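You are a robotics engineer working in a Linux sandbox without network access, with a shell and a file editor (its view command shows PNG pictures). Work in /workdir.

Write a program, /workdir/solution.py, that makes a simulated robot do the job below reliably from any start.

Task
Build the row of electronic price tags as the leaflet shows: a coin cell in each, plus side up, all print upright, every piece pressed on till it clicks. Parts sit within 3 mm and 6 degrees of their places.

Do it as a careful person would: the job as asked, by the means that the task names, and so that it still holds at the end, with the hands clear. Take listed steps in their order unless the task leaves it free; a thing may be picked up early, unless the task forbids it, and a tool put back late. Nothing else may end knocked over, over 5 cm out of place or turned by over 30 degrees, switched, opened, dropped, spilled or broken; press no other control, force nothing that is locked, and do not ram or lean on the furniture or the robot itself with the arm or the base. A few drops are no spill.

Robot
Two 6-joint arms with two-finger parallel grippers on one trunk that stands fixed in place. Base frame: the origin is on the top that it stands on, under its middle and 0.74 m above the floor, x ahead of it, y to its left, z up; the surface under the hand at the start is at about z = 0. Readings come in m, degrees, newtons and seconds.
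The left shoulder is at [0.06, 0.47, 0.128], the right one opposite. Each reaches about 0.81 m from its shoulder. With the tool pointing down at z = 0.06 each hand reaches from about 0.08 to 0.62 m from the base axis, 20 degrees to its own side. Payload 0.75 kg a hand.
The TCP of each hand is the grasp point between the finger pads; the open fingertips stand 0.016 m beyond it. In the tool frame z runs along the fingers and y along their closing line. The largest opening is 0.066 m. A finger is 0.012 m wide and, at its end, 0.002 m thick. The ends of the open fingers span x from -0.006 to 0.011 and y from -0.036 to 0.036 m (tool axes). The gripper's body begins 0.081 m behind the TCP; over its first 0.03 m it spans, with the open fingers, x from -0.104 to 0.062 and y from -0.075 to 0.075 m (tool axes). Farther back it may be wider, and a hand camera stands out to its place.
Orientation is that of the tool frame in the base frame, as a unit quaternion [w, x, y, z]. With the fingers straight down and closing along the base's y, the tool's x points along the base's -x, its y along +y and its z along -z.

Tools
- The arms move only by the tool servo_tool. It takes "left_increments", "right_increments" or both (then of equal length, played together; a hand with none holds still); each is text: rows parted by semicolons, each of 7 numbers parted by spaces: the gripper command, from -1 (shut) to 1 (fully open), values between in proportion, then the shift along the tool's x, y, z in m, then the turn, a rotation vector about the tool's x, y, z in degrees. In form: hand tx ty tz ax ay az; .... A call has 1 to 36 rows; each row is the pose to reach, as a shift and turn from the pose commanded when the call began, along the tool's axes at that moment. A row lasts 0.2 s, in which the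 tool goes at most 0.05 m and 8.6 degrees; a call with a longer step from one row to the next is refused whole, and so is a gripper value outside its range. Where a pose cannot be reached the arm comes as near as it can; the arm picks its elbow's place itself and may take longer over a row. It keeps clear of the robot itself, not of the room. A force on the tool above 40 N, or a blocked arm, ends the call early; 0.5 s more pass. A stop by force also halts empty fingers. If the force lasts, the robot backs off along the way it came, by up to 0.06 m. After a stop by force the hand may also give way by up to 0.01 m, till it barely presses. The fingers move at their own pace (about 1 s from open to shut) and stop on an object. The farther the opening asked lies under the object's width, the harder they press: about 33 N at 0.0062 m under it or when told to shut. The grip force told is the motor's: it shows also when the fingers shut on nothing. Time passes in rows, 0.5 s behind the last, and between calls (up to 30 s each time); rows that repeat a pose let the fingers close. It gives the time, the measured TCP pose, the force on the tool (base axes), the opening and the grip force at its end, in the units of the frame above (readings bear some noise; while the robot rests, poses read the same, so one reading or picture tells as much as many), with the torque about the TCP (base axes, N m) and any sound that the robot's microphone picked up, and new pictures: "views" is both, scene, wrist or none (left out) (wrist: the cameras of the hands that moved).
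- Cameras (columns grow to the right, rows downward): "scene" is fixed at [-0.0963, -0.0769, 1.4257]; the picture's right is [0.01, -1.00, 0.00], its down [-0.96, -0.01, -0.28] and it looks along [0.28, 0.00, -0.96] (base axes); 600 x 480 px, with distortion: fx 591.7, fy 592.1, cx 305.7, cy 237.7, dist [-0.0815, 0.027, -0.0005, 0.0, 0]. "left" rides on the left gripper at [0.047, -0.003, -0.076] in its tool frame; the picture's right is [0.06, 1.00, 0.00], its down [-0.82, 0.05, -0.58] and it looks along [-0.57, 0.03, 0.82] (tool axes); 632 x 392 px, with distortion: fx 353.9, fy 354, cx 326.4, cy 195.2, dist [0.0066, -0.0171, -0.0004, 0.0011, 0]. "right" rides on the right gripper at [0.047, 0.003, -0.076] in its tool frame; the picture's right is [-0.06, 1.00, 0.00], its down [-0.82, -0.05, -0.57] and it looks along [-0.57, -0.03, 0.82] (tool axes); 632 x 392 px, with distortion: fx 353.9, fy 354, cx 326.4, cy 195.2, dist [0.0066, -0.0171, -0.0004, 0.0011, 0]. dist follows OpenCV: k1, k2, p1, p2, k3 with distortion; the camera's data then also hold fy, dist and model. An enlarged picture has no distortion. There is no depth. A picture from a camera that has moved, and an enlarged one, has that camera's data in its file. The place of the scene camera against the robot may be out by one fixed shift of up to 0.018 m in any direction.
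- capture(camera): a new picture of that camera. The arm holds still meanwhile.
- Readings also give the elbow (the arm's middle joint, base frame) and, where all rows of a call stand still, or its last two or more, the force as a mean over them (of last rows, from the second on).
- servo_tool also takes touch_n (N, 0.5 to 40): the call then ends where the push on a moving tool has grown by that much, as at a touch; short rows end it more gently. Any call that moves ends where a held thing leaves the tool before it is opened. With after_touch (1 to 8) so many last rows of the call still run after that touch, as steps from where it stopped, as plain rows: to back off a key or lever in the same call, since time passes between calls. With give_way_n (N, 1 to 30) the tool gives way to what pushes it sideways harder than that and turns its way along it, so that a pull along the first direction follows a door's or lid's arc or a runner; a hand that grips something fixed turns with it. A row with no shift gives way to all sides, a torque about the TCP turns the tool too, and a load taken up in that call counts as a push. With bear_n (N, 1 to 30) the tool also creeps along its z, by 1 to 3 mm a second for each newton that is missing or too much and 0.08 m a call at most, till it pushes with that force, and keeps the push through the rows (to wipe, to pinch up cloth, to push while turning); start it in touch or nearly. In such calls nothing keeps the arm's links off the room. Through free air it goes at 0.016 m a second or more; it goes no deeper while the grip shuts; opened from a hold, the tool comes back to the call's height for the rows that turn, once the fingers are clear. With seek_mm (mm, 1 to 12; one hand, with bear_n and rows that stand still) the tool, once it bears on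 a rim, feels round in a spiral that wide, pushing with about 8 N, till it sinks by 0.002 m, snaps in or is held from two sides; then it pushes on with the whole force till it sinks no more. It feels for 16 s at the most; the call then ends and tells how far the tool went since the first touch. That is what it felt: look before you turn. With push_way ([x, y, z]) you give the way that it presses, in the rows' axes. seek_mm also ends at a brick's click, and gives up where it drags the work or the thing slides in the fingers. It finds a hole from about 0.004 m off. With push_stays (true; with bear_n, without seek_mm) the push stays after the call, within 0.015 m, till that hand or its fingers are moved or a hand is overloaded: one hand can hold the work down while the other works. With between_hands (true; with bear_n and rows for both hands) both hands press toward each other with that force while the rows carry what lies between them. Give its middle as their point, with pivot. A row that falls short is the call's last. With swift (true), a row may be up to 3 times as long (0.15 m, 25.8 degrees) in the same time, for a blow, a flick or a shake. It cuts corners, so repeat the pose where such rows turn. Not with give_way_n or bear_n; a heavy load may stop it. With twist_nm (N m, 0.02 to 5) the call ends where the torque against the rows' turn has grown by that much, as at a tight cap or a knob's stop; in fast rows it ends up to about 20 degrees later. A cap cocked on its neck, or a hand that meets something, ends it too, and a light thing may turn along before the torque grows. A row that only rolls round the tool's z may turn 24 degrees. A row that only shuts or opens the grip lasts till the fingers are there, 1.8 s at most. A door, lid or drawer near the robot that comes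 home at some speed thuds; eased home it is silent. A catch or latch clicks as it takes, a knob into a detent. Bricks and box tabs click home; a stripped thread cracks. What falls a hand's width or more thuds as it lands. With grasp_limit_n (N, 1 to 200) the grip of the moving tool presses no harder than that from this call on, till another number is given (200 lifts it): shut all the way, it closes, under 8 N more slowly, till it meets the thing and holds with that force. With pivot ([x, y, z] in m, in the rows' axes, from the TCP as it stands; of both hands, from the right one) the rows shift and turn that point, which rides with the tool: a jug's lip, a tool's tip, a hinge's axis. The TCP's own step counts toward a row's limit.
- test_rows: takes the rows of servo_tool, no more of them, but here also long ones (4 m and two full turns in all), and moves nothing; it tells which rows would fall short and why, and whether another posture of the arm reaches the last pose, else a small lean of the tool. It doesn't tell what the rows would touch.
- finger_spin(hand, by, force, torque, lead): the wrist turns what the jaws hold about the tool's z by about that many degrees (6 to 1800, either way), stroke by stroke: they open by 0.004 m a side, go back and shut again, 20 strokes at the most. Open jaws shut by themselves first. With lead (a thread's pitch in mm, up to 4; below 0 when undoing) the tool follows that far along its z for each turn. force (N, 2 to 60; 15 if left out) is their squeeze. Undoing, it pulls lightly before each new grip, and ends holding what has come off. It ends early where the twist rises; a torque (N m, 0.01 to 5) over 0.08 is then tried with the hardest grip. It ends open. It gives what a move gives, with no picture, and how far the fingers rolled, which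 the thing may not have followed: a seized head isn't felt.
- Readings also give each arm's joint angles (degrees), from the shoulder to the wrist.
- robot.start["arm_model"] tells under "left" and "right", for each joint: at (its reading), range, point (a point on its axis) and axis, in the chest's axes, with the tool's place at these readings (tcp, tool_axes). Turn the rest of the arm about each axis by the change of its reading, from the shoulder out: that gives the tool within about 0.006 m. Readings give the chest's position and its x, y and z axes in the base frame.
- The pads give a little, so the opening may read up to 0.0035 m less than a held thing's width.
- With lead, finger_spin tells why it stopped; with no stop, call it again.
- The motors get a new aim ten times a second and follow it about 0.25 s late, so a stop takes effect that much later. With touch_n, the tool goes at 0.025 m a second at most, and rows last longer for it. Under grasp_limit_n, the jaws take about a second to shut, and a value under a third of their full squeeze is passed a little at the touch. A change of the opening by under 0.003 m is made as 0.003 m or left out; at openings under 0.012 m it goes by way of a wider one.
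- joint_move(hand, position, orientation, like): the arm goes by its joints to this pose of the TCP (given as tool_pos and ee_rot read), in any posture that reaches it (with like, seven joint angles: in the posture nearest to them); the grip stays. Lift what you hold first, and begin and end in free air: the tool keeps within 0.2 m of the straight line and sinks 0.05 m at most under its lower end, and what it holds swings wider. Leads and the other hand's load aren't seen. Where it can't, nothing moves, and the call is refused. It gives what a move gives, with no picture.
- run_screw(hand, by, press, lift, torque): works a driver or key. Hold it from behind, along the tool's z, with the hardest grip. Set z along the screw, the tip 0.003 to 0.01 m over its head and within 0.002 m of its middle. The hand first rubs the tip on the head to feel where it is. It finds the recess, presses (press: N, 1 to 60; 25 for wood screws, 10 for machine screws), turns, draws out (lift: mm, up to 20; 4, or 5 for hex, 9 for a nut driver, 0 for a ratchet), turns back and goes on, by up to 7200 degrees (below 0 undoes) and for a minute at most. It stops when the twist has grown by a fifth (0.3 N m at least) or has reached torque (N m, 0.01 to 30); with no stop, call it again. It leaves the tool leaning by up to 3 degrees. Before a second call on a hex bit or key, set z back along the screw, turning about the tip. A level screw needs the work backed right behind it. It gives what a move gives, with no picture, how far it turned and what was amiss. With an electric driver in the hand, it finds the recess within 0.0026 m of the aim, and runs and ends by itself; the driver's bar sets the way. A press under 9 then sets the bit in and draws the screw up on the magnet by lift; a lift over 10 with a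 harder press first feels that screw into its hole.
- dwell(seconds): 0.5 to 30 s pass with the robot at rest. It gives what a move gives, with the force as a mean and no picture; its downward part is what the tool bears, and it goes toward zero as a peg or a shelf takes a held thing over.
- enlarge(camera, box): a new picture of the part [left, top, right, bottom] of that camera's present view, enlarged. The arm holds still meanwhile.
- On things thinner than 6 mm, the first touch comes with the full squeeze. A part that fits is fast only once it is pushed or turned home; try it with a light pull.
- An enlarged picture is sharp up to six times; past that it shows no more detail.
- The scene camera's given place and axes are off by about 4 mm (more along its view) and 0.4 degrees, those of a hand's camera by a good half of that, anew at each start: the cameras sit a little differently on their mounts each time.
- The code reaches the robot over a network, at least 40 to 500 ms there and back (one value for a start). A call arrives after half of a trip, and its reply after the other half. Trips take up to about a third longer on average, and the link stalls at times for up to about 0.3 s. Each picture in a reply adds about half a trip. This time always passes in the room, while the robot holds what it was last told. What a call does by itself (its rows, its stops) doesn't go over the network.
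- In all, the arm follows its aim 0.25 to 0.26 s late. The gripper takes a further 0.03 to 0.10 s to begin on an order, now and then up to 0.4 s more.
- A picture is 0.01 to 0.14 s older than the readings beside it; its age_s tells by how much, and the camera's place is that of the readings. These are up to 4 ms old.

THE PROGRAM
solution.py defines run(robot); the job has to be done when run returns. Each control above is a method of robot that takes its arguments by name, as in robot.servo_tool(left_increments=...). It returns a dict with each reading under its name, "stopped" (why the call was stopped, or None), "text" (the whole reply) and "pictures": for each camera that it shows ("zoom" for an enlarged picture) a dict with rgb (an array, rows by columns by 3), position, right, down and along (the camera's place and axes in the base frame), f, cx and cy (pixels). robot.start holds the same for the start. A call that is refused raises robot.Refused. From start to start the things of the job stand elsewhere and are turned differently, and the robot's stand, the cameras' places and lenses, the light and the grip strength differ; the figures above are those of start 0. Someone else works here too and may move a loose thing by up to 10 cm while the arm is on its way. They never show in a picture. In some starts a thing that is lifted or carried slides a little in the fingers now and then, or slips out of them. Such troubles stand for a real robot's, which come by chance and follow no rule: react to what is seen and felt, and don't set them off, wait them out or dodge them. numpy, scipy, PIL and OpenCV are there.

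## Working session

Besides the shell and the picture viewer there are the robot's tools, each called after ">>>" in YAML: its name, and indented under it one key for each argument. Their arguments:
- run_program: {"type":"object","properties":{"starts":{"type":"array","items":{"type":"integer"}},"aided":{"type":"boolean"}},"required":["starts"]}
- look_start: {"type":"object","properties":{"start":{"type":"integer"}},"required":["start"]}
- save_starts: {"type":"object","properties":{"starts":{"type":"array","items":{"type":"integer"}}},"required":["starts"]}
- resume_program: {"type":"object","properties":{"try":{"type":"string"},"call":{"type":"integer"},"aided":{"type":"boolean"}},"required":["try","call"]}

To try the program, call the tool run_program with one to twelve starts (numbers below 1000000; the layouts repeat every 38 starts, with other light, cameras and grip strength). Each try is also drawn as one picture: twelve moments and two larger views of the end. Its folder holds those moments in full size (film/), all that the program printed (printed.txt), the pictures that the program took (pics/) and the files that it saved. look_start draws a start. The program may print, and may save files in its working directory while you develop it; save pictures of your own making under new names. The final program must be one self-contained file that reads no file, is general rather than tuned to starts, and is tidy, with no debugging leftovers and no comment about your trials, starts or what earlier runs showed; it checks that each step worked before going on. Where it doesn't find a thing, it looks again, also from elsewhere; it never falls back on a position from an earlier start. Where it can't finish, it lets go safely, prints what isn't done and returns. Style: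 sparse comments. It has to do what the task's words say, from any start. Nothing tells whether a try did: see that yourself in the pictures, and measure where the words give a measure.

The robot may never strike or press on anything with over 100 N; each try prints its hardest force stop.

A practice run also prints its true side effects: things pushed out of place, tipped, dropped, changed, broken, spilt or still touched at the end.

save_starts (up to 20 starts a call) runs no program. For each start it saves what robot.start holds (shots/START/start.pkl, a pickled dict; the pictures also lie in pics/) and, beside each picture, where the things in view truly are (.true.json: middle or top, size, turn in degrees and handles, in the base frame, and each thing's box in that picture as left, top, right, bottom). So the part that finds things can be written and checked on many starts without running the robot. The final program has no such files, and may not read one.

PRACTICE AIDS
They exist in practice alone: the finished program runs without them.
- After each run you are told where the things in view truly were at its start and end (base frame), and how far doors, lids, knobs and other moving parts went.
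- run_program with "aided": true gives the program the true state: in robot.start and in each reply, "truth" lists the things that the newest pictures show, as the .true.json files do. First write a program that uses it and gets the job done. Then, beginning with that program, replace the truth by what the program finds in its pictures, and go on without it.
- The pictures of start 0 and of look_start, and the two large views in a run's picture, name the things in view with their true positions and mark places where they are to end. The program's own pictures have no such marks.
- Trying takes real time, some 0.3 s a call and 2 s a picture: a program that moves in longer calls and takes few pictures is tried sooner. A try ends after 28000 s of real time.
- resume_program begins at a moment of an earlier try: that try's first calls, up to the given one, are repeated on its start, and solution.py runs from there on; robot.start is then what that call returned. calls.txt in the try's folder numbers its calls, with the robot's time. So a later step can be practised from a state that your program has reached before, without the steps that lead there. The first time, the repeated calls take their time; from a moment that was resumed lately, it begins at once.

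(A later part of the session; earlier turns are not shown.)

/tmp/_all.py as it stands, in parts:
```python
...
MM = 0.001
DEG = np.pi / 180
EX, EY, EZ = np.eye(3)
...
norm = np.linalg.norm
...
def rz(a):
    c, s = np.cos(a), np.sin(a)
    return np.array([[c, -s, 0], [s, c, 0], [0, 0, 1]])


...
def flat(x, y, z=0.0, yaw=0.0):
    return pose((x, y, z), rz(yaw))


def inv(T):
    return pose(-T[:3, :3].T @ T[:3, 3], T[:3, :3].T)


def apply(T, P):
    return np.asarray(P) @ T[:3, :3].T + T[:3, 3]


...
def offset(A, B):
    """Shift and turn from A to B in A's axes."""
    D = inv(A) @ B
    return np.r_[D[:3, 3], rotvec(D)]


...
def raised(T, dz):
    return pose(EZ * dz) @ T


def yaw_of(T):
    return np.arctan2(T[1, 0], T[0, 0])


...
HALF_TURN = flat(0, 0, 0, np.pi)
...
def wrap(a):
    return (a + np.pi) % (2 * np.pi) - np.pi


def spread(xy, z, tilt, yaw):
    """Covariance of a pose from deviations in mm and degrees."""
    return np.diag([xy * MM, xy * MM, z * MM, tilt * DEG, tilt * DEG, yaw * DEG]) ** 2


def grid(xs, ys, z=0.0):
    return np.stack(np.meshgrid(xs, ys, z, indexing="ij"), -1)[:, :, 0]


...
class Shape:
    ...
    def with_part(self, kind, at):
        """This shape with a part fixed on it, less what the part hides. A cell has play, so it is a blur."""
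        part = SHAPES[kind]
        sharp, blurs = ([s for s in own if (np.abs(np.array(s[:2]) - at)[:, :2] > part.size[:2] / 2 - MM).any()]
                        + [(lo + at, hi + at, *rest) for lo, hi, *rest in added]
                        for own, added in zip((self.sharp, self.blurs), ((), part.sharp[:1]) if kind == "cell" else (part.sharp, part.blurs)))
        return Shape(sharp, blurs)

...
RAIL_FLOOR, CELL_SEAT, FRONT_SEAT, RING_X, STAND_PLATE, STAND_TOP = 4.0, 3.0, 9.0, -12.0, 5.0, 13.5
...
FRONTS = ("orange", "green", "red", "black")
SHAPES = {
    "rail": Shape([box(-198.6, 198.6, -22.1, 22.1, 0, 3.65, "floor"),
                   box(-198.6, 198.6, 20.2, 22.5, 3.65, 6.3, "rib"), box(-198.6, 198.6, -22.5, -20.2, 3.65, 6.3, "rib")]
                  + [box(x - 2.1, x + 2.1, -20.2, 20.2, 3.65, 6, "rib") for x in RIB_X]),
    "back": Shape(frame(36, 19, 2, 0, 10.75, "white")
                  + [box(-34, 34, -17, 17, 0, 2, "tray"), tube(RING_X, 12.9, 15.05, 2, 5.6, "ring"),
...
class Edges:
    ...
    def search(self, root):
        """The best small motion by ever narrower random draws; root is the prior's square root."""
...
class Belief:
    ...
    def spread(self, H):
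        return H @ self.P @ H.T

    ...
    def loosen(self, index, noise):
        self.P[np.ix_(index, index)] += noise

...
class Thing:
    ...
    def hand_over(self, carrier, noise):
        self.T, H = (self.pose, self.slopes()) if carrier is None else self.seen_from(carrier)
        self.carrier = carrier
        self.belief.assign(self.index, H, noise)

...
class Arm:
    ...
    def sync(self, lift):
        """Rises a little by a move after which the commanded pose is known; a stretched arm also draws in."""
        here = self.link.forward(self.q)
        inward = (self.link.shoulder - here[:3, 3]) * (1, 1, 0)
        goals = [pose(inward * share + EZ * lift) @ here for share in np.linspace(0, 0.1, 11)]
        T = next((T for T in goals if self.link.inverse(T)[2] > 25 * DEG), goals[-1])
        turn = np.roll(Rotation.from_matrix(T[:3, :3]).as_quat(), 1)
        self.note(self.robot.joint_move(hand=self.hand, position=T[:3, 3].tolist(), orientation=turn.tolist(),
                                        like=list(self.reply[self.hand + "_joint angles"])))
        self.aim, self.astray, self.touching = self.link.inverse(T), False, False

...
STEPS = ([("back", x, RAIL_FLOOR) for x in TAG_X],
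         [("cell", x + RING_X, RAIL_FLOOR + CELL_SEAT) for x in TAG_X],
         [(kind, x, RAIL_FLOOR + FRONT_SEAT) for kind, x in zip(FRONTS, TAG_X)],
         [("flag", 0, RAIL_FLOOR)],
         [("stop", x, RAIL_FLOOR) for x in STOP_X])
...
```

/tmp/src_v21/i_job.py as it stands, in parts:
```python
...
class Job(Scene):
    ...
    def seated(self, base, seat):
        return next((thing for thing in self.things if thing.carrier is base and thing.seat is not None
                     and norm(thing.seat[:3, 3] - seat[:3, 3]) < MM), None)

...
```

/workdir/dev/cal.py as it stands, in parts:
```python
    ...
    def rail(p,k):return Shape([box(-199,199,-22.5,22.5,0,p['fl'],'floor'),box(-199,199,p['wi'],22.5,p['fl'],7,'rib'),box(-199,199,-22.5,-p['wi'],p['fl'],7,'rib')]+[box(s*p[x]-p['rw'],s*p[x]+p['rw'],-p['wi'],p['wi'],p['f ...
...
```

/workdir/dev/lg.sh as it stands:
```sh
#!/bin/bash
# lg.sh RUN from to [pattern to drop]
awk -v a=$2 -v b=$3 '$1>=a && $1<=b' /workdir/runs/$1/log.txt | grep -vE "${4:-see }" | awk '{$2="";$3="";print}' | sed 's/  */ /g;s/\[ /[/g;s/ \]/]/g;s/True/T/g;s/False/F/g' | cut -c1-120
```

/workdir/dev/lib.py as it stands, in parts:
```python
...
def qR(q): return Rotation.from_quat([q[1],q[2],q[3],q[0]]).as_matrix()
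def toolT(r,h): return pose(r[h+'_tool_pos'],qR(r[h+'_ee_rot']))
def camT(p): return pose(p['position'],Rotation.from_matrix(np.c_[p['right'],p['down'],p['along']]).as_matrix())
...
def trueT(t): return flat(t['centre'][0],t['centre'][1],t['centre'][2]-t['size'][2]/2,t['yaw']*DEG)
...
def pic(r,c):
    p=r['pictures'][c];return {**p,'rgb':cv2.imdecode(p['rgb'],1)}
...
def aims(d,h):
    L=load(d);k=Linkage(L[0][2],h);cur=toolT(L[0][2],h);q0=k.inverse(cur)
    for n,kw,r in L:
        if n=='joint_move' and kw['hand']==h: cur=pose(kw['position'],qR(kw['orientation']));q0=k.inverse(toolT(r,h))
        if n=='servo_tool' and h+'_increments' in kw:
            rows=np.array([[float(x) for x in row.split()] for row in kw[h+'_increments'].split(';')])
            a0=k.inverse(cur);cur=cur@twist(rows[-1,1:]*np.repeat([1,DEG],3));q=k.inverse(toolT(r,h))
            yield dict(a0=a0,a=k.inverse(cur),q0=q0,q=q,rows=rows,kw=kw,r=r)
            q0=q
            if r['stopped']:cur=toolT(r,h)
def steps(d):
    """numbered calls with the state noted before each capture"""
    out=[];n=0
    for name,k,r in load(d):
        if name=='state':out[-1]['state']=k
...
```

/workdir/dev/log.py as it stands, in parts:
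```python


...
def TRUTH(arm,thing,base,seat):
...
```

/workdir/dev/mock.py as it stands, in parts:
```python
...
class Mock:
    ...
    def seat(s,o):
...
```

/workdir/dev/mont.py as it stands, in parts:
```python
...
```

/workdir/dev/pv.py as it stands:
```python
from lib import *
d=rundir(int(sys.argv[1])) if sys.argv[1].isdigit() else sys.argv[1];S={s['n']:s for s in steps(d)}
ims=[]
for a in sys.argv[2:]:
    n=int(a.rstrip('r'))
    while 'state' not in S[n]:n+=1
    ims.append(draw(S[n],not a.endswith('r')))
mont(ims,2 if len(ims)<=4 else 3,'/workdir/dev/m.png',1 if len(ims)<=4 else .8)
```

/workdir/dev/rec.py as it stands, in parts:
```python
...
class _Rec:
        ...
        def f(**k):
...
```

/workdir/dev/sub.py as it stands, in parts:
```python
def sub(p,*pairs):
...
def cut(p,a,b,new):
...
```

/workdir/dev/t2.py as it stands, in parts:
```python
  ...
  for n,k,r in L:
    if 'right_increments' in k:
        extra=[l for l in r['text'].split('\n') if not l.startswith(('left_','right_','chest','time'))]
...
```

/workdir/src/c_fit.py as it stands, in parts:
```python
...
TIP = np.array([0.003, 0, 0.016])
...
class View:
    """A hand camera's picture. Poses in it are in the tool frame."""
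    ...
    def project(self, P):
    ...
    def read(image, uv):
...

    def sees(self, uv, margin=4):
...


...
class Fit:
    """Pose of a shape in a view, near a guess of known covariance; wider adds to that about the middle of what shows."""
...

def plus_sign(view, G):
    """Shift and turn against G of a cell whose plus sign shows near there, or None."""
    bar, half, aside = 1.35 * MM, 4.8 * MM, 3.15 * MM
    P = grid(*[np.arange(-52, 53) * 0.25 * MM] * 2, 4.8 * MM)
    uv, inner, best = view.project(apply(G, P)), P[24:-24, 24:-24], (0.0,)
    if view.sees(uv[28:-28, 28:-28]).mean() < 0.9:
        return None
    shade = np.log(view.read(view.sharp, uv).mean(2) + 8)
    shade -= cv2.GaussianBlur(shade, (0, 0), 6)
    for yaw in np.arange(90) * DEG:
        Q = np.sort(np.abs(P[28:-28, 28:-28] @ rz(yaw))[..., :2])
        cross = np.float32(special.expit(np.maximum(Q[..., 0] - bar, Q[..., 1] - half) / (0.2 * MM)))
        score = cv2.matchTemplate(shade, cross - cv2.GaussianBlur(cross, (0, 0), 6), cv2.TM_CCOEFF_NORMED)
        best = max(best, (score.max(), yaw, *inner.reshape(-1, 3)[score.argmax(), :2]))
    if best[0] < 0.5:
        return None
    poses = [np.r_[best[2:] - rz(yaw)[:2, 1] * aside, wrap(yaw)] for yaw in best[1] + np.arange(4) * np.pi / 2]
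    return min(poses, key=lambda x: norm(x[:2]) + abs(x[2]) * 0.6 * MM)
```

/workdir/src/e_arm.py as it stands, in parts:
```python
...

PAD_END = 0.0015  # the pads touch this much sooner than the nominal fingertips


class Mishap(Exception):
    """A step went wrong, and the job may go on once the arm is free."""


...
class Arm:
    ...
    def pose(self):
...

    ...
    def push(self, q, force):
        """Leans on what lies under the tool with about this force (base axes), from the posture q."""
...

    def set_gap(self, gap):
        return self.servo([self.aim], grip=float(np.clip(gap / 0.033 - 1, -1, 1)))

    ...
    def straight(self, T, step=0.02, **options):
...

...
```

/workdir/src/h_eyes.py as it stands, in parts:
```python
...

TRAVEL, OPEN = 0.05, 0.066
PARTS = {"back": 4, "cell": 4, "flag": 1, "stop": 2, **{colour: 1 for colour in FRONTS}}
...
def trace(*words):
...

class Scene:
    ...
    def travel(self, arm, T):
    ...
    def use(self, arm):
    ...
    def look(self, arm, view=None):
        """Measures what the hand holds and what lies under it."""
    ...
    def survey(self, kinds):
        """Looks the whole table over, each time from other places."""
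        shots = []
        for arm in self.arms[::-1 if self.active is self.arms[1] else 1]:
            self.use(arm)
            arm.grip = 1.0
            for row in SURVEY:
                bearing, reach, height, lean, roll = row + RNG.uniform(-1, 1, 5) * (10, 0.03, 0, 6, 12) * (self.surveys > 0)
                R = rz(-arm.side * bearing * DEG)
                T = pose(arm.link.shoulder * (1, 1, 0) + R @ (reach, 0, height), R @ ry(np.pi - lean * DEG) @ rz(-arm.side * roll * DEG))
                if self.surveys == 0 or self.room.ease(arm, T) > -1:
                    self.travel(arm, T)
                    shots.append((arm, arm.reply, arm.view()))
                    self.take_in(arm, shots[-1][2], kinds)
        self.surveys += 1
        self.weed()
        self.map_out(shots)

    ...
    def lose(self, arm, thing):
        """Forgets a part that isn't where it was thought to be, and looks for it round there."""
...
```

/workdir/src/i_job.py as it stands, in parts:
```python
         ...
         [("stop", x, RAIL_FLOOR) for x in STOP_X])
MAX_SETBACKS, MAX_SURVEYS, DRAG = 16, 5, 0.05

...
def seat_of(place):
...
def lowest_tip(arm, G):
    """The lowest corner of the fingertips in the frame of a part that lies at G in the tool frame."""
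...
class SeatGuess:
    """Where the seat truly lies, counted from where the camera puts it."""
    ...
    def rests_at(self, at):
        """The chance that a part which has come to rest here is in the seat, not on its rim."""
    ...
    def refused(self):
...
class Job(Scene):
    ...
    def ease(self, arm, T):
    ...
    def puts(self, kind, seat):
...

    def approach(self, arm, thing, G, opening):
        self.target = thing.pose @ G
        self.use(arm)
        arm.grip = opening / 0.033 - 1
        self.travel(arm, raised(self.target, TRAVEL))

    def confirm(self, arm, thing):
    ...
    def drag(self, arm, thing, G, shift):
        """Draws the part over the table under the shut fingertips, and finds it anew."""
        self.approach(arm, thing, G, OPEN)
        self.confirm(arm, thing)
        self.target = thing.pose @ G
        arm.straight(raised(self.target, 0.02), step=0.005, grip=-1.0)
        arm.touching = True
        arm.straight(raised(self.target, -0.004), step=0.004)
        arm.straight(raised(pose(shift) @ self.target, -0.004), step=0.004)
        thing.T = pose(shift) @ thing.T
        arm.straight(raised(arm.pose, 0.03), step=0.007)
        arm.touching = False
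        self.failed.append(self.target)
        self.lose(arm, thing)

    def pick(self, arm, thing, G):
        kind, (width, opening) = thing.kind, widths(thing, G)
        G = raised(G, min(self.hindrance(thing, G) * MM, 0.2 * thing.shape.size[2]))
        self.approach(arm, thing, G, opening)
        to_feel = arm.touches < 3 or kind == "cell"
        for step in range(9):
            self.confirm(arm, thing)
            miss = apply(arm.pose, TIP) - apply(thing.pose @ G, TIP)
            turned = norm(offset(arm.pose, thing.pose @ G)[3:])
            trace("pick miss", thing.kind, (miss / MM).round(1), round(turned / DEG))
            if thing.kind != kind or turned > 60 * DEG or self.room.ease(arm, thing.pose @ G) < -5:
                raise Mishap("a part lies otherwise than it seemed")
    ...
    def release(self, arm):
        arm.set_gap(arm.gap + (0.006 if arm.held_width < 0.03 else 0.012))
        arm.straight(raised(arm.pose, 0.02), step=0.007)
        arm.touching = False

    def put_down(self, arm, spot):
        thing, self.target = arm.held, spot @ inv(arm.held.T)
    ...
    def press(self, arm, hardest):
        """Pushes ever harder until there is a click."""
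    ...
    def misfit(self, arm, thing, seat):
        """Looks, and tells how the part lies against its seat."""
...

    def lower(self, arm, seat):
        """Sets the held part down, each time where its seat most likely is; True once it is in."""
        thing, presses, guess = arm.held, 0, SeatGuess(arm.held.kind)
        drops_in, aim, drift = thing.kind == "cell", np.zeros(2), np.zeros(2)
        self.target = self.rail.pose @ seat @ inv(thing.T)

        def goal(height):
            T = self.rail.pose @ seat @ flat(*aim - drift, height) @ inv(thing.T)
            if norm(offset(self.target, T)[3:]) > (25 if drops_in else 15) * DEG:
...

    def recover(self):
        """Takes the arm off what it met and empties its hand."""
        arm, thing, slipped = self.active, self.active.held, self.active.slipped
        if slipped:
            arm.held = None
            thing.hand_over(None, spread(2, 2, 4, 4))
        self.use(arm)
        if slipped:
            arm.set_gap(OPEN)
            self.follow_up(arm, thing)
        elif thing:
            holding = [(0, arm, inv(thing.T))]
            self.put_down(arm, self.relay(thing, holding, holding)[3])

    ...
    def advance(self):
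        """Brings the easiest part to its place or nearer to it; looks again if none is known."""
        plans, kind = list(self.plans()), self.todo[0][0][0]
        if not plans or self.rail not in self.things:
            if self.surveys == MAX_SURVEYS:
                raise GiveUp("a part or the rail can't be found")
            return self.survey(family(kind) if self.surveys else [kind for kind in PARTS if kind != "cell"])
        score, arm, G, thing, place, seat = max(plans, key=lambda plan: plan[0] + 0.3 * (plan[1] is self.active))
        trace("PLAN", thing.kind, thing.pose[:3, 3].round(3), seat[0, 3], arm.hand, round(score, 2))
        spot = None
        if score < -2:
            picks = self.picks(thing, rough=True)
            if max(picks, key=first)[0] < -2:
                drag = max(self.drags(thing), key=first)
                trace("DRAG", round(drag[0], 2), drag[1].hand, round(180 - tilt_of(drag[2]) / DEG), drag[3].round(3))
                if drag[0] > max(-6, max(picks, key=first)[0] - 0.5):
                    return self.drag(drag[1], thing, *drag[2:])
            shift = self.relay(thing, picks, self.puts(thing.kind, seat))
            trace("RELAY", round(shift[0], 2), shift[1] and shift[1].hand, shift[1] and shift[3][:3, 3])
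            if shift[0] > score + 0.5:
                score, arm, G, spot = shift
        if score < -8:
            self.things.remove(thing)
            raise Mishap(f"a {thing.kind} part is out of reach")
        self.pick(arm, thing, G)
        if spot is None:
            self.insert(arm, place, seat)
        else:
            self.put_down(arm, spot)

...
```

```bash
cd /workdir/dev && cat > t28.py <<'E'
from lib import *
"""cells on the rail that are not in a holder"""
for run in sys.argv[1:]:
  last=None
  for s in steps('../runs/'+run):
    tr=s['r'].get('truth',[]);R=[t for t in tr if t['name']=='tag rail']
    if not R or 'state' not in s:continue
    B=trueT(R[0]);B=B@HALF_TURN if B[1,0]>0 else B
    held=[t[1][:3,3] for t in s['state']['things'] if t[2]]
    c=[(apply(inv(B),t['centre'])/MM,t) for t in tr if t['name']=='coin cell' and all(norm(h-t['centre'])>.02 for h in held)]
    o=sorted((int(round(p[0]/4)*4),) if min(abs(p[0]-x) for _,x,_ in STEPS[1])<2.5 and abs(p[1])<2.5 else (int(round(p[0]/4)*4),'OUT') for p,t in c if abs(p[1])<25)
    if o and (o,R[0]['tilt'])!=last and(len(sys.argv)==2 or any(len(x)>1 for x in o)):print(run,s['n'],'tilt',R[0]['tilt'],o);last=o,R[0]['tilt']
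E
python3 t28.py 023_start7 | head -40; python3 t28.py 023_start10 023_start31 023_start5 023_start20 022_start1 022_start24 | head
```

```text
023_start7 249 tilt 4 [(124,)]
023_start7 276 tilt 4 [(-68,), (124,)]
023_start7 299 tilt 4 [(-72,), (124,)]
023_start7 302 tilt 4 [(-148,), (-72,), (124,)]
023_start7 358 tilt 0 [(-148,), (-68,), (124,)]
023_start7 360 tilt 4 [(-148,), (-68,), (124,)]
023_start7 363 tilt 0 [(-148,), (-68,), (124,)]
023_start7 365 tilt 4 [(-148,), (-68,), (124,)]
023_start7 368 tilt 0 [(-148,), (-68,), (124,)]
023_start7 371 tilt 4 [(-148,), (-68,), (44,), (124,)]
023_start7 399 tilt 4 [(-148,), (-68,), (124,)]
023_start7 403 tilt 2 [(-152, 'OUT'), (-80, 'OUT'), (120, 'OUT')]
023_start7 406 tilt 3 [(-152, 'OUT'), (-80, 'OUT'), (120, 'OUT')]
023_start7 416 tilt 4 [(-152, 'OUT'), (-80, 'OUT'), (44,), (120, 'OUT')]
023_start7 436 tilt 4 [(-80, 'OUT'), (44,), (120, 'OUT')]
023_start7 446 tilt 4 [(-76, 'OUT'), (44,), (120, 'OUT')]
023_start7 456 tilt 4 [(-148,), (-76, 'OUT'), (44,), (120, 'OUT')]
023_start7 494 tilt 4 [(-148,), (-76, 'OUT'), (44,)]
023_start7 497 tilt 3 [(-148,), (-76, 'OUT'), (44,)]
023_start7 507 tilt 1 [(-148,), (-76, 'OUT'), (44,)]
023_start7 514 tilt 0 [(-148,), (-76, 'OUT'), (44,)]
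023_start7 517 tilt 0 [(-148,), (-48, 'OUT'), (44,)]
023_start7 525 tilt 4 [(-148,), (-48, 'OUT'), (44,), (124,)]
023_start7 558 tilt 4 [(-148,), (44,), (124,)]
023_start7 602 tilt 0 [(-148,), (-44, 'OUT'), (44,), (124,)]
023_start7 610 tilt 0 [(-148,), (44,), (124,)]
023_start7 619 tilt 0 [(-148,), (-44, 'OUT'), (44,), (124,)]
023_start7 622 tilt 0 [(-148,), (44,), (124,)]
023_start7 624 tilt 0 [(-148,), (-44, 'OUT'), (44,), (124,)]
023_start7 627 tilt 0 [(-148,), (44,), (124,)]
023_start7 629 tilt 0 [(-148,), (-44, 'OUT'), (44,), (124,)]
023_start7 631 tilt 0 [(-148,), (44,), (124,)]
023_start7 644 tilt 0 [(-148,), (-44, 'OUT'), (44,), (124,)]
023_start7 671 tilt 0 [(-148,), (44,), (124,)]
023_start7 674 tilt 1 [(-148,), (44,), (124,)]
023_start7 681 tilt 0 [(-148,), (44,), (124,)]
023_start7 684 tilt 1 [(-148,), (44,), (124,)]
023_start7 686 tilt 0 [(-148,), (44,), (124,)]
023_start7 699 tilt 1 [(-148,), (44,), (124,)]
023_start7 708 tilt 0 [(-148,), (44,), (124,)]
023_start10 408 tilt 0 [(-148,), (-68,), (44,), (264, 'OUT')]
023_start10 506 tilt 0 [(-148,), (-68,), (44,), (260, 'OUT')]
023_start31 328 tilt 0 [(44,), (276, 'OUT')]
023_start31 360 tilt 0 [(44,), (124,), (276, 'OUT')]
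```

```bash
cd /workdir/dev && ./lg.sh 023_start7 394 412 'see ' | head -22; python3 pv.py ../runs/023_start7 399r 403r 416r 494r; python3 - <<'E'
from lib import *
for s in steps('../runs/023_start7'):
    if s['n'] in(371,397,399,403,406,416,456,494):print(s['n'],[([round(v*1000) for v in t['centre']],t['yaw'],t['tilt']) for t in s['r'].get('truth',[]) if t['name'] in('coin cell','tag rail')])
E
```

```text
398 hover [0. 0.]
399 miss red [-1. -2. 4.9 0. -0.1 0.] T T true -0.8 -0.1 7 yaw 0 tilt 3
400 hover [0. 0.]
401 miss red [-2.2 -0.7 7.3 0.3 -0. 0.] T T true -1.9 0.8 9 yaw 0 tilt 3
402 hover [0. 0.]
403 miss red [0.5 -0.9 2.5 -0.1 -0.5 0.1] T T true 0.1 1.0 3 yaw 0 tilt 3
406 miss red [-0.2 -0.3 1.1 0.5 -0.2 -0.1] T T true 0.1 1.0 2 yaw 0 tilt 3
406 down 2 0.76
407 push 15 [3.44, 3.84, 18.94] 0 [0.5 -0.1 0.2 0.3 0.2 -0.1]
408 push 20 [-1.3, -1.96, 21.3] 0 [1.1 0.1 0.1 0.4 0.5 -0.3]
409 !! servo_tool None heard: snap
409 push 25 [0.32, -0.53, 25.16] 1 [1.7 1.1 1.4 0.7 1. -0.6]
410 SEATED red
412 PUT red [0. 0. 0. -0. -0. 0.2] true 0.1 1.0 2 yaw 0 tilt 4
412 PLAN orange [0.121 -0.065 -0.] -0.135 left -0.74
371 [([409, 43, 6], 85.0, 4), ([416, 112, 12], -94.0, 4), ([400, -80, 13], -95.0, 4), ([421, 190, 11], -95.0, 4), ([406, -2, 13], -94.0, 4)]
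397 [([409, 43, 6], 85.0, 4), ([416, 112, 12], -94.0, 4), ([400, -80, 13], -95.0, 4), ([421, 190, 11], -95.0, 4), ([406, -2, 13], -94.0, 4)]
399 [([409, 43, 6], 85.0, 4), ([416, 112, 12], -94.0, 4), ([400, -80, 13], -95.0, 4), ([421, 190, 11], -95.0, 4), ([406, -2, 13], -94.0, 4)]
403 [([408, 43, 6], 85.0, 2), ([420, 121, 15], -47.0, 2), ([403, -77, 15], -87.0, 8), ([420, 195, 14], -91.0, 11), ([404, -2, 13], -90.0, 2)]
406 [([408, 43, 6], 85.0, 3), ([420, 121, 14], -47.0, 3), ([403, -77, 15], -87.0, 8), ([420, 195, 14], -91.0, 11), ([405, -2, 13], -90.0, 3)]
416 [([408, 42, 6], 85.0, 4), ([419, 120, 14], -47.0, 4), ([402, -78, 15], -87.0, 7), ([420, 193, 13], -91.0, 12), ([404, -3, 13], -90.0, 4)]
456 [([408, 44, 6], 85.0, 4), ([420, 121, 14], -47.0, 4), ([402, -76, 15], -89.0, 6), ([421, 191, 11], -90.0, 4), ([406, 0, 13], -90.0, 4)]
494 [([408, 44, 6], 85.0, 4), ([420, 121, 14], -47.0, 4), ([402, -76, 15], -89.0, 6), ([421, 191, 11], -90.0, 4), ([406, 0, 13], -90.0, 4)]
```

View /workdir/dev/m.png

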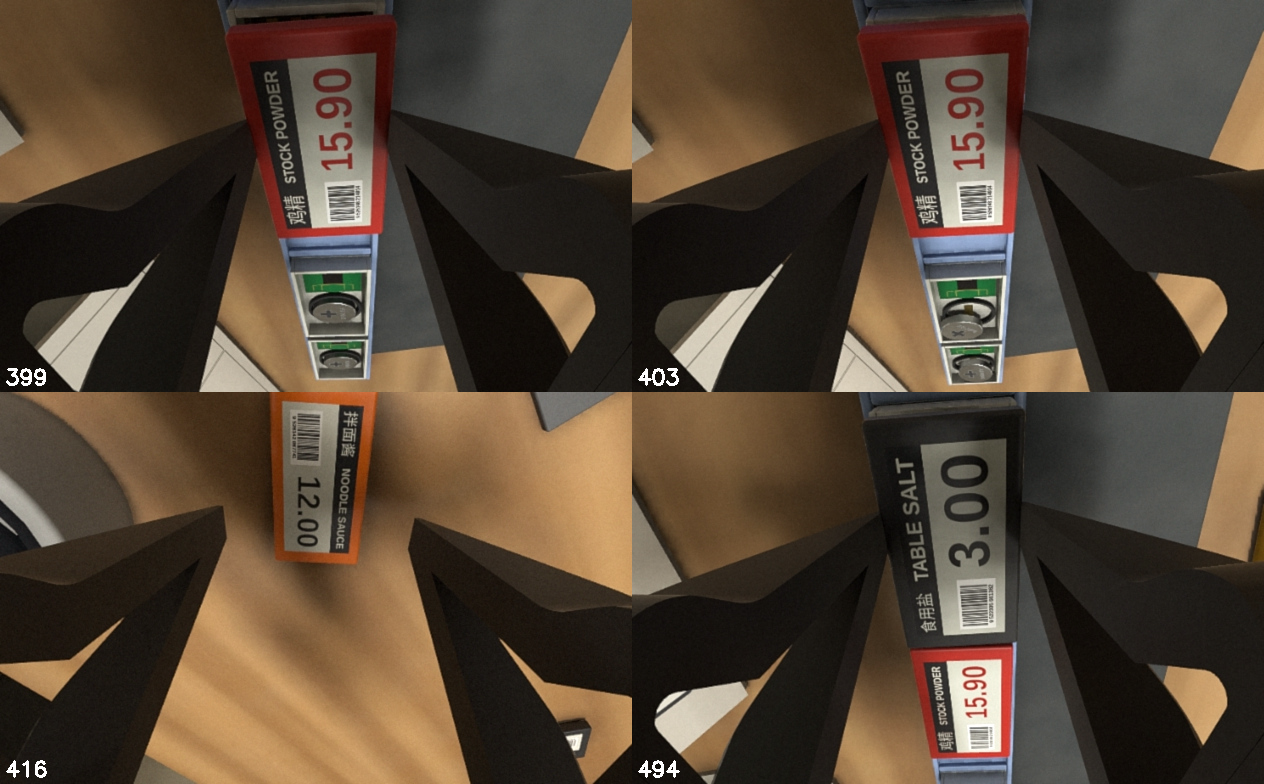

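```bash
cd /workdir/dev && python3 - <<'E'
from lib import *
S=steps('../runs/023_start7')
for s in S:
    if s['n'] in(398,400,402,404,513,515,516) and s['name']=='servo_tool':
        h='right' if 'right_increments' in s['k'] else 'left'
        rows=np.array([r.split() for r in s['k'][h+'_increments'].split(';')],float)[:,1:]*np.repeat([1000,1],3)
        print(s['n'],h,np.round(s['r'][h+'_tool_pos'],4)*1000,s['r'][h+'_force'],np.round(s['r'][h+'_joint angles']),*[r[:3].round(1) for r in rows[-6:]],sep=' ')
E
./lg.sh 023_start7 512 518 'see '
```

```text
398 right [404.9 -20.8  43.3] [-6.8, -7.5, -0.4] [ 50.  44.   0.  57.   8.  73. -35.] [ 3.6  0.9 15.2] [ 5.5 -0.1 21.8] [ 7.1 -0.6 28.5] [ 7.1 -0.6 28.5] [ 3.2 -0.2 19.7]
400 right [406.3 -20.   45.4] [-1.0, -0.5, 1.2] [ 50.  44.   0.  57.   8.  73. -35.] [-0.2 -1.6 -2.7] [-0.2 -1.6 -2.7] [ 0.3  0.1 -0. ]
402 right [405.1 -22.   41.1] [-4.9, -4.0, -2.4] [ 50.  44.   0.  58.   8.  73. -35.] [ 0.5 -0.9 -3.3] [ 0.5 -0.9 -3.3] [0.2 0.1 0.1]
404 right [404.8 -21.6  40.1] [-5.8, -6.6, -0.1] [ 50.  44.   0.  58.   8.  72. -35.] [1.4 0.7 4.3] [ 1.3 -0.5  3.7] [ 1.3 -0.5  3.7] [0.4 0.6 5. ]
513 right [398.6 -98.8  38.9] [2.4, 3.9, -1.4] [ 48.  39.   0.  68.   0.  79. -36.] [ -4.8   0.9 -20.8] [ -4.8   0.9 -20.8] [ -2.3   0.1 -14.1]
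515 right [398.4 -98.3  39. ] [-5.4, -6.2, -0.8] [ 48.  39.   0.  68.   0.  79. -35.] [-1.1  2.8 10.8] [-1.1  2.8 10.8] [-1.1  0.4  6. ]
516 right [398.1 -97.5  36.7] [5.1, 5.4, 9.5] [ 48.  39.   0.  68.   0.  78. -35.] [2.5 1.  6.5] [3.3 1.3 8.7] [ 4.2  1.6 10.8] [ 4.2  1.6 10.8] [ 4.2  1.6 10.8] [ 4.2  1.6 10.8]
513 hover [0. 0.]
514 miss black [1.5 0.5 1.1 -0.4 0. 0.4] T T true 3.4 1.1 2 yaw 1 tilt 2
517 miss black [0.7 0.2 0.8 -0.2 0.1 -0.] T T true 0.4 0.8 1 yaw 0 tilt 0
517 down 2 0.36
518 push 15 [1.89, 0.85, 21.09] 0 [-0.8 0.1 0.3 -0. -0.3 -0.]
```

```bash
cd /workdir/dev && cat > _e.py <<'E'
from sub import *
cut('c_fit.py','def plus_sign',None,'''def plus_sign(view, G):
    """Shift and turn of a cell whose plus sign shows in the tag with its holder at G, or None."""
    bar, half, aside, step = 1.35 * MM, 4.8 * MM, 3.15 * MM, 0.25 * MM
    P, square = grid(np.arange(-80, 161) * step, np.arange(-56, 57) * step, 4.8 * MM), grid(*[np.arange(-24, 25) * step] * 2)
    uv, centres, best = view.project(apply(G, P)), P[24:-24, 24:-24].reshape(-1, 3), (0.0,)
    shown = cv2.blur(np.float32(view.sees(uv)), (41, 41))[24:-24, 24:-24] > 0.9
    shade = np.log(view.read(view.sharp, uv).mean(2) + 8)
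    shade -= cv2.GaussianBlur(shade, (0, 0), 6)
    for yaw in np.arange(-45, 45) * DEG if shown.any() else ():
        Q = np.sort(np.abs(square @ rz(yaw))[..., :2])
        cross = np.float32(special.expit(np.maximum(Q[..., 0] - bar, Q[..., 1] - half) / (0.2 * MM)))
        score = shown * cv2.matchTemplate(shade, cross - cv2.GaussianBlur(cross, (0, 0), 6), cv2.TM_CCOEFF_NORMED)
        best = max(best, (score.max(), yaw, *centres[score.argmax(), :2]))
    trace("   plus", round(best[0], 2))
    if best[0] < 0.52:
        return None
    # The sign lies off the cell's middle, which tells its four turns apart where the cell is in the holder.
    poses = [np.r_[best[2:] - rz(yaw)[:2, 1] * aside, wrap(yaw)] for yaw in best[1] + np.arange(4) * np.pi / 2]
    return next((x for x in poses if norm(x[:2]) < 1.3 * MM), poses[0])
''')
cut('i_job.py','    def lower(','    def recover(','''    def inspect(self, arm, place, above):
        """Looks at a seat from beside the pose above it. Under a front's seat, the cell must still be in place."""
        holder = ("cell", place[1] + RING_X, RAIL_FLOOR + CELL_SEAT)
        sides = [raised(above, up) @ pose(EY * side * y) for y, up in ((0.04, 0), (0.05, 0.015)) for side in (1, -1)]
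        sides.sort(key=lambda T: -self.room.ease(arm, T))
        sign = None
        for T in sides[:1] + [T for T in sides[1:] if self.room.ease(arm, T) > -2]:
            self.travel(arm, T)
            view = arm.view()
            rail_seen = self.rail in self.look(arm, view)
            if place[0] not in FRONTS:
                return rail_seen
            if rail_seen:
                sign = plus_sign(view, inv(arm.pose) @ self.rail.pose @ seat_of(holder))
                trace("CHECK", sign if sign is None else (sign / (MM, MM, DEG)).round(1))
            if sign is not None and norm(sign[:2]) < 1.8 * MM and abs(sign[2]) < 6 * DEG:
                return True
        if sign is None and (not rail_seen or sum(norm(at - seat_of(holder)[:3, 3]) < MM for _, at in self.seated) > 1):
            return rail_seen
        self.todo.insert(0, [holder])
        raise Mishap("a cell has moved in its tag")

    def lower(self, arm, place, seat):
        """Sets the held part down, each time where its seat most likely is; True once it is in."""
        thing, presses, guess = arm.held, 0, SeatGuess(arm.held.kind)
        drops_in, aim, drift = thing.kind == "cell", np.zeros(2), np.zeros(2)
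        self.target = self.rail.pose @ seat @ inv(thing.T)

        def goal(height):
            T = self.rail.pose @ seat @ flat(*aim - drift, height) @ inv(thing.T)
            if norm(offset(self.target, T)[3:]) > (25 if drops_in else 15) * DEG:
                raise Mishap("the part sits askew in the fingers")
            return T

        rail_seen = self.inspect(arm, place, goal(0.04))
        arm.straight(goal(0.025))
        if self.rail not in self.look(arm) and not rail_seen:
            self.things.remove(self.rail)
            raise Mishap("the rail wasn't where it had been seen")
        for attempt in range(12):
            arm.straight(goal(guess.rim + 0.004), step=0.005)
            trace("hover", (aim / MM).round(1), (drift / MM).round(1))
            miss = self.misfit(arm, thing, seat)
            if norm(miss[:2] - aim + drift) + abs(miss[5]) * thing.shape.size[0] / 2 * (not drops_in) < 2.5 * MM or attempt % 3 == 2:
                arm.touching = True
                arm.straight(goal(0), step=0.002)
                arm.push(arm.q, -4 * EZ)
                self.belief.loosen(self.rail.index, spread(1.0, 0.1, 0.1, 0.15))
                miss = self.misfit(arm, thing, seat)
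                if drops_in:  # the fingertips land on the holder's rim before the cell is right in
                    guess.mouth = np.clip(guess.rim - lowest_tip(arm, thing.T)[2], 0, 1.5 * MM)
                chance = guess.rests_at(miss)
                drift += 0.55 * np.clip(miss[:2] - aim, -2 * MM, 2 * MM)
                trace("down", attempt, round(chance, 2))
                if drops_in and chance > 0.6 - 0.04 * attempt:
                    return True
                if not drops_in and arm.clicks <= 0 and chance > 0.3 - 0.02 * attempt:
                    presses += 1
                    self.press(arm, 30 if presses < 3 else 38)
                    guess.refused()
                    if arm.clicks <= 0 and thing.kind in FRONTS:
                        self.rise(arm, goal(0.016))
                        self.inspect(arm, place, goal(0.04))
                if arm.clicks > 0 or presses == 5:
                    break
                aim = guess.best()
            self.rise(arm, goal(0.016))
        return arm.clicks > 0

    def insert(self, arm, place, seat):
        thing = arm.held
        try:
            home = self.lower(arm, place, seat)
        except Mishap:
            home = arm.clicks > 0
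            if not home:
                raise
        if not home:
            raise Mishap(f"a {thing.kind} part didn't go home")
        thing.hand_over(None, spread(1, 1, 4, 5))
        arm.held = None
        if thing.kind != "cell":
            self.things.remove(thing)
            self.enter(place)
        self.release(arm)
        if thing.kind == "cell":
            self.follow_up(arm, thing)
        trace("PUT", thing.kind, TRUTH(arm, thing, self.rail, seat))

    def nudge_cell(self, arm, seat, sign, is_in):
        """Wipes a cell into its holder with the shut fingers, or, if it is in, turns it there."""
        shift, turn = sign[:2] * (not is_in), np.clip(sign[2], -30 * DEG, 30 * DEG) * is_in
        beyond = -shift * 2.5 * MM / max(norm(shift), MM)
        start, end = (pose(apply(self.rail.pose @ seat, (*at, 1.5 * MM)), rz(yaw) @ arm.pose[:3, :3]) @ pose(-TIP)
                      for at, yaw in ((shift, turn / 2), (beyond, -turn / 2)))
        arm.grip = grip_for(CELL_OPENING * is_in)
        arm.straight(raised(start, 0.018), step=0.005)
        arm.set_gap(CELL_OPENING * is_in)
        arm.touching = True
        arm.straight(start, step=0.003)
        arm.set_gap(0)
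        arm.straight(raised(end, -0.0015), step=0.003)
        arm.set_gap(CELL_OPENING * is_in)
        self.rise(arm, raised(arm.pose, 0.025))
        arm.set_gap(CELL_OPENING)

    def settle_cell(self, arm):
        """Sees to it that a cell in an open tag under the hand lies upright in its holder; True once it does."""
        moves = [0.025, -0.05, 0.025]
        for attempt in range(10):
            view = arm.view()
            places = self.todo[0] if self.rail in self.look(arm, view) else []
            holders = [(place, inv(arm.pose) @ self.rail.pose @ seat_of(place)) for place in places if place[0] == "cell"]
            signs = [(place, plus_sign(view, G)) for place, G in holders if norm(G[:2, 3]) < 0.07]
            place, sign = next(((place, sign) for place, sign in signs if sign is not None), (None, None))
            trace("SIGN", place and (sign / (MM, MM, DEG)).round(1))
            if place is None and not moves:
                break
            if place is None:
                arm.straight(raised(arm.pose, 0.004) @ pose(EY * moves.pop(0)))
                continue
            is_in = norm(sign[:2]) < (1.25 + 0.1 * attempt) * MM
            if is_in and (abs(sign[2]) < 4.5 * DEG or attempt == 9):
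                self.enter(place)
                return True
            self.nudge_cell(arm, seat_of(place), sign, is_in)
        return False

    def follow_up(self, arm, thing):
        """Looks where a part that has left the hand lies."""
        if thing.kind == "cell" and self.rail.near(thing.pose[:3, 3], 0.01):
            self.things.remove(thing)
            if self.settle_cell(arm):
                return
            self.things.append(thing)
        if thing not in self.look(arm):
            self.lose(arm, thing)

    def search_tags(self):
        """Looks into the open tags for a stray cell; True if one is in its holder now."""
        for place in self.todo[0]:
            _, arm, G = max(self.puts("cell", seat_of(place)), key=first)
            self.approach(arm, self.rail.pose @ seat_of(place) @ G, CELL_OPENING)
            if self.settle_cell(arm):
                return True
        return False

    def enter(self, place):
        """From now on the part counts as a piece of the rail."""
        trace("SEATED", place[0])
        self.seated.append((place[0], seat_of(place)[:3, 3]))
        self.rail.shape = self.rail.shape.with_part(*self.seated[-1])
        self.todo[0].remove(place)

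''')
sub('i_job.py',
('''    def approach(self, arm, thing, G, opening):
        self.target = thing.pose @ G
        self.use(arm)
        arm.grip = opening / 0.033 - 1
        self.travel(arm, raised(self.target, TRAVEL))
''','''    def approach(self, arm, T, opening):
        self.target = T
        self.use(arm)
        arm.grip = grip_for(opening)
        self.travel(arm, raised(T, TRAVEL))

    @staticmethod
    def rise(arm, T):
        arm.straight(T, step=0.007)
        arm.touching = False
'''),
('self.approach(arm, thing, G, OPEN)','self.approach(arm, thing.pose @ G, OPEN)'),
('self.approach(arm, thing, G, opening)','self.approach(arm, thing.pose @ G, opening)'),
('''        arm.straight(raised(arm.pose, 0.03), step=0.007)
        arm.touching = False
''','''        self.rise(arm, raised(arm.pose, 0.03))
'''),
('''        arm.straight(raised(arm.pose, 0.02), step=0.007)
        arm.touching = False

    def put_down''','''        self.rise(arm, raised(arm.pose, 0.02))

    def put_down'''),
('MAX_SETBACKS, MAX_SURVEYS, DRAG = 16, 5, 0.05','MAX_SETBACKS, MAX_SURVEYS = 16, 5\nDRAG, CELL_OPENING = 0.05, 0.029'),
('''        if not plans or self.rail not in self.things:
''','''        if not plans and kind == "cell" and self.rail in self.things and self.search_tags():
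            return
        if not plans or self.rail not in self.things:
'''),
('''        self.use(arm)
        if slipped:
''','''        if arm.touching and not arm.astray:
            self.rise(arm, raised(arm.pose, 0.02))
        self.use(arm)
        if slipped:
'''))
sub('e_arm.py',('grip=float(np.clip(gap / 0.033 - 1, -1, 1))','grip=grip_for(gap)'),
('''class Mishap(''','''def grip_for(gap):
    return float(np.clip(2 * gap / OPEN - 1, -1, 1))


class Mishap('''),('PAD_END = 0.0015 ','OPEN = 0.066\nPAD_END = 0.0015 '))
sub('h_eyes.py',('TRAVEL, OPEN = 0.05, 0.066','TRAVEL = 0.05'))
E
python3 _e.py; cat > t25.py <<'E'
from lib import *
import lib
def tr_(*a):
    global SC;SC=a[1]
lib.trace=tr_
full,empty=[],[]
for run in sys.argv[1:]:
    S=steps('../runs/'+run);shape=SHAPES['rail']
    for k,x,z in STEPS[0]:shape=shape.with_part(k,np.array([x,0,z])*MM)
    for s in S:
        if 'state' not in s or s['n']<170:continue
        st=s['state'];rail=[t[1] for t in st['things'] if t[0]=='rail'][0];tr=s['r']['truth'];R=[t for t in tr if t['name']=='tag rail']
        held=[t for t in st['things'] if t[2]];loc=apply(inv(rail),st['pose'][:3,3])
        if not R or abs(loc[1])>.06 or loc[2]>.1 or held and abs(loc[1])<.025:continue
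        v=View(pic(s['r'],st['hand']),st['mount'],st['gap']);f=Fit(v,shape,inv(st['pose'])@rail,spread(.1,.1,.1,.1),spread(2,1.5,1,1))
        if f.quality<.6:continue
        B=trueT(R[0]);B=B@HALF_TURN if B[1,0]>0 else B
        for k,x,z in STEPS[1]:
            G=f.T@flat(x*MM,0,z*MM)
            if norm(G[:2,3])>.07:continue
            near=lambda name:[t for t in tr if name in t['name'] and norm(apply(inv(B),t['centre'])[:2]-(x*MM+.012,0))<.03 and t['centre'][2]<.03]
            if near('front'):continue
            r=plus_sign(v,G);c=near('coin cell')
            if not c:empty.append(SC);continue
            full.append(SC);p=apply(inv(B),c[0]['centre'])[:2]/MM-(x,0);y=wrap(c[0]['yaw']*DEG-yaw_of(B))/DEG
            if r is None or norm(r[:2])>1.2*MM or abs(r[2])>4*DEG or norm(p)>2:print(run,s['n'],held and held[0][0],SC,r if r is None else (r/(MM,MM,DEG)).round(1),'true',p.round(),round(y))
print(len(full),np.sort(full)[:12]);print(len(empty),np.sort(empty)[::-1][:12])
E
python3 t25.py 023_start20 023_start10 023_start31 023_start5 023_start7 022_start1 022_start24
```

```text
023_start10 210 [] 0.9 [-0.4  0.4  7. ] true [-1. -1.] 7
023_start10 547 red 0.38 None true [ 0. -0.] 0
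023_start10 572 black 0.39 None true [ 0. -1.] -1
023_start7 490 black 0.41 None true [-3.  4.] 6
022_start1 270 [] 0.79 [-0.  -0.6  9. ] true [-0. -1.] 10
022_start1 334 red 0.42 None true [-1.  0.] 1
022_start24 209 [] 0.77 [  0.5  -0.4 -10. ] true [0. 1.] -10
022_start24 325 black 0.39 None true [ 0. -0.] -11
35 [0.38 0.39 0.39 0.41 0.42 0.57 0.68 0.72 0.73 0.73 0.75 0.77]
0 []
```

```bash
cd /workdir/dev && python3 pv.py ../runs/023_start10 547r 572r 597r 640r
```

```text
(no output)
```

View /workdir/dev/m.png

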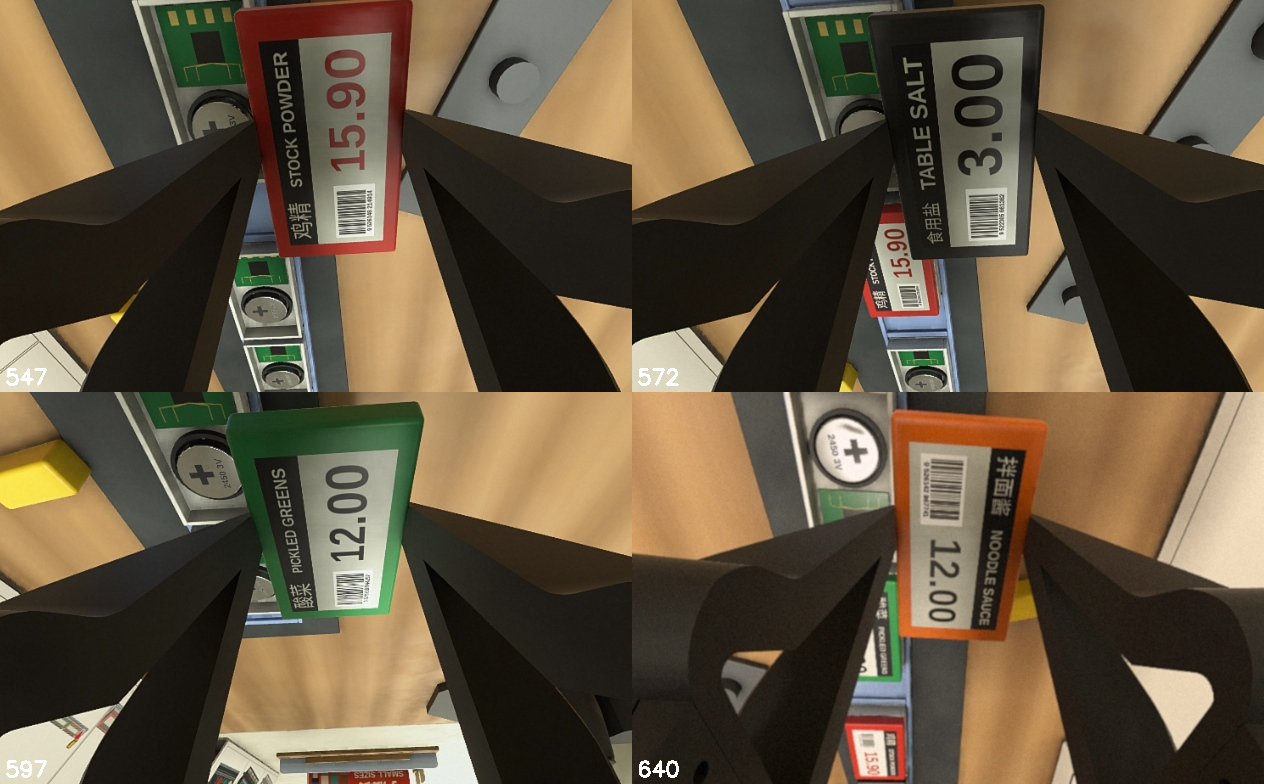

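```bash
cd /workdir/dev && cat > _e.py <<'E'
from sub import *
sub('i_job.py',('''        sides = [raised(above, up) @ pose(EY * side * y) for y, up in ((0.04, 0), (0.05, 0.015)) for side in (1, -1)]
''','''        back = min(0, apply(inv(above) @ self.rail.pose, seat_of(holder)[:3, 3])[0] - 0.012) * (place[0] in FRONTS)
        sides = [raised(above, up) @ pose((back, side * y, 0)) for y, up in ((0.043, 0), (0.055, 0.012)) for side in (1, -1)]
'''),('sides.sort(key=lambda T: -self.room.ease(arm, T))','sides.sort(key=lambda T: 10 * T[2, 3] - self.room.ease(arm, T))'))
E
python3 _e.py; cat > fault.py <<'E'


# dev only: lets go of cells off their holders
_lower=Job.lower;OFF=[(4,0,0),(-6,3,20),(14,-3,-35),(0,2,8)]
def _l(self,arm,place,seat):
    if place[0]!='cell' or not OFF:return _lower(self,arm,place,seat)
    x,y,a=OFF.pop(0);g=lambda h:self.rail.pose@seat@flat(x*MM,y*MM,h,a*DEG)@inv(arm.held.T)
    self.inspect(arm,place,g(.04));arm.straight(g(.02));self.look(arm);arm.touching=True;arm.straight(g(.004),step=.003);trace('FAULT',x,y,a);return True
Job.lower=_l
E
cd ..; dev/build.sh dev/log.py dev/rec.py; cd dev; timeout 570 python3 mock.py 22 0 0; python3 - <<'E'
import re
print(*[l[:90] for l in open('/tmp/mock/log.txt') if re.search('MISHAP|SIGN|CHECK|LOSE',l)][:20],sep='')
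E
```

```text
1816 solution.py
 213  353 p73 SIGN [0.2 0.4 0. ]
 239  385 p83 SIGN [0.2 0.4 0. ]
```

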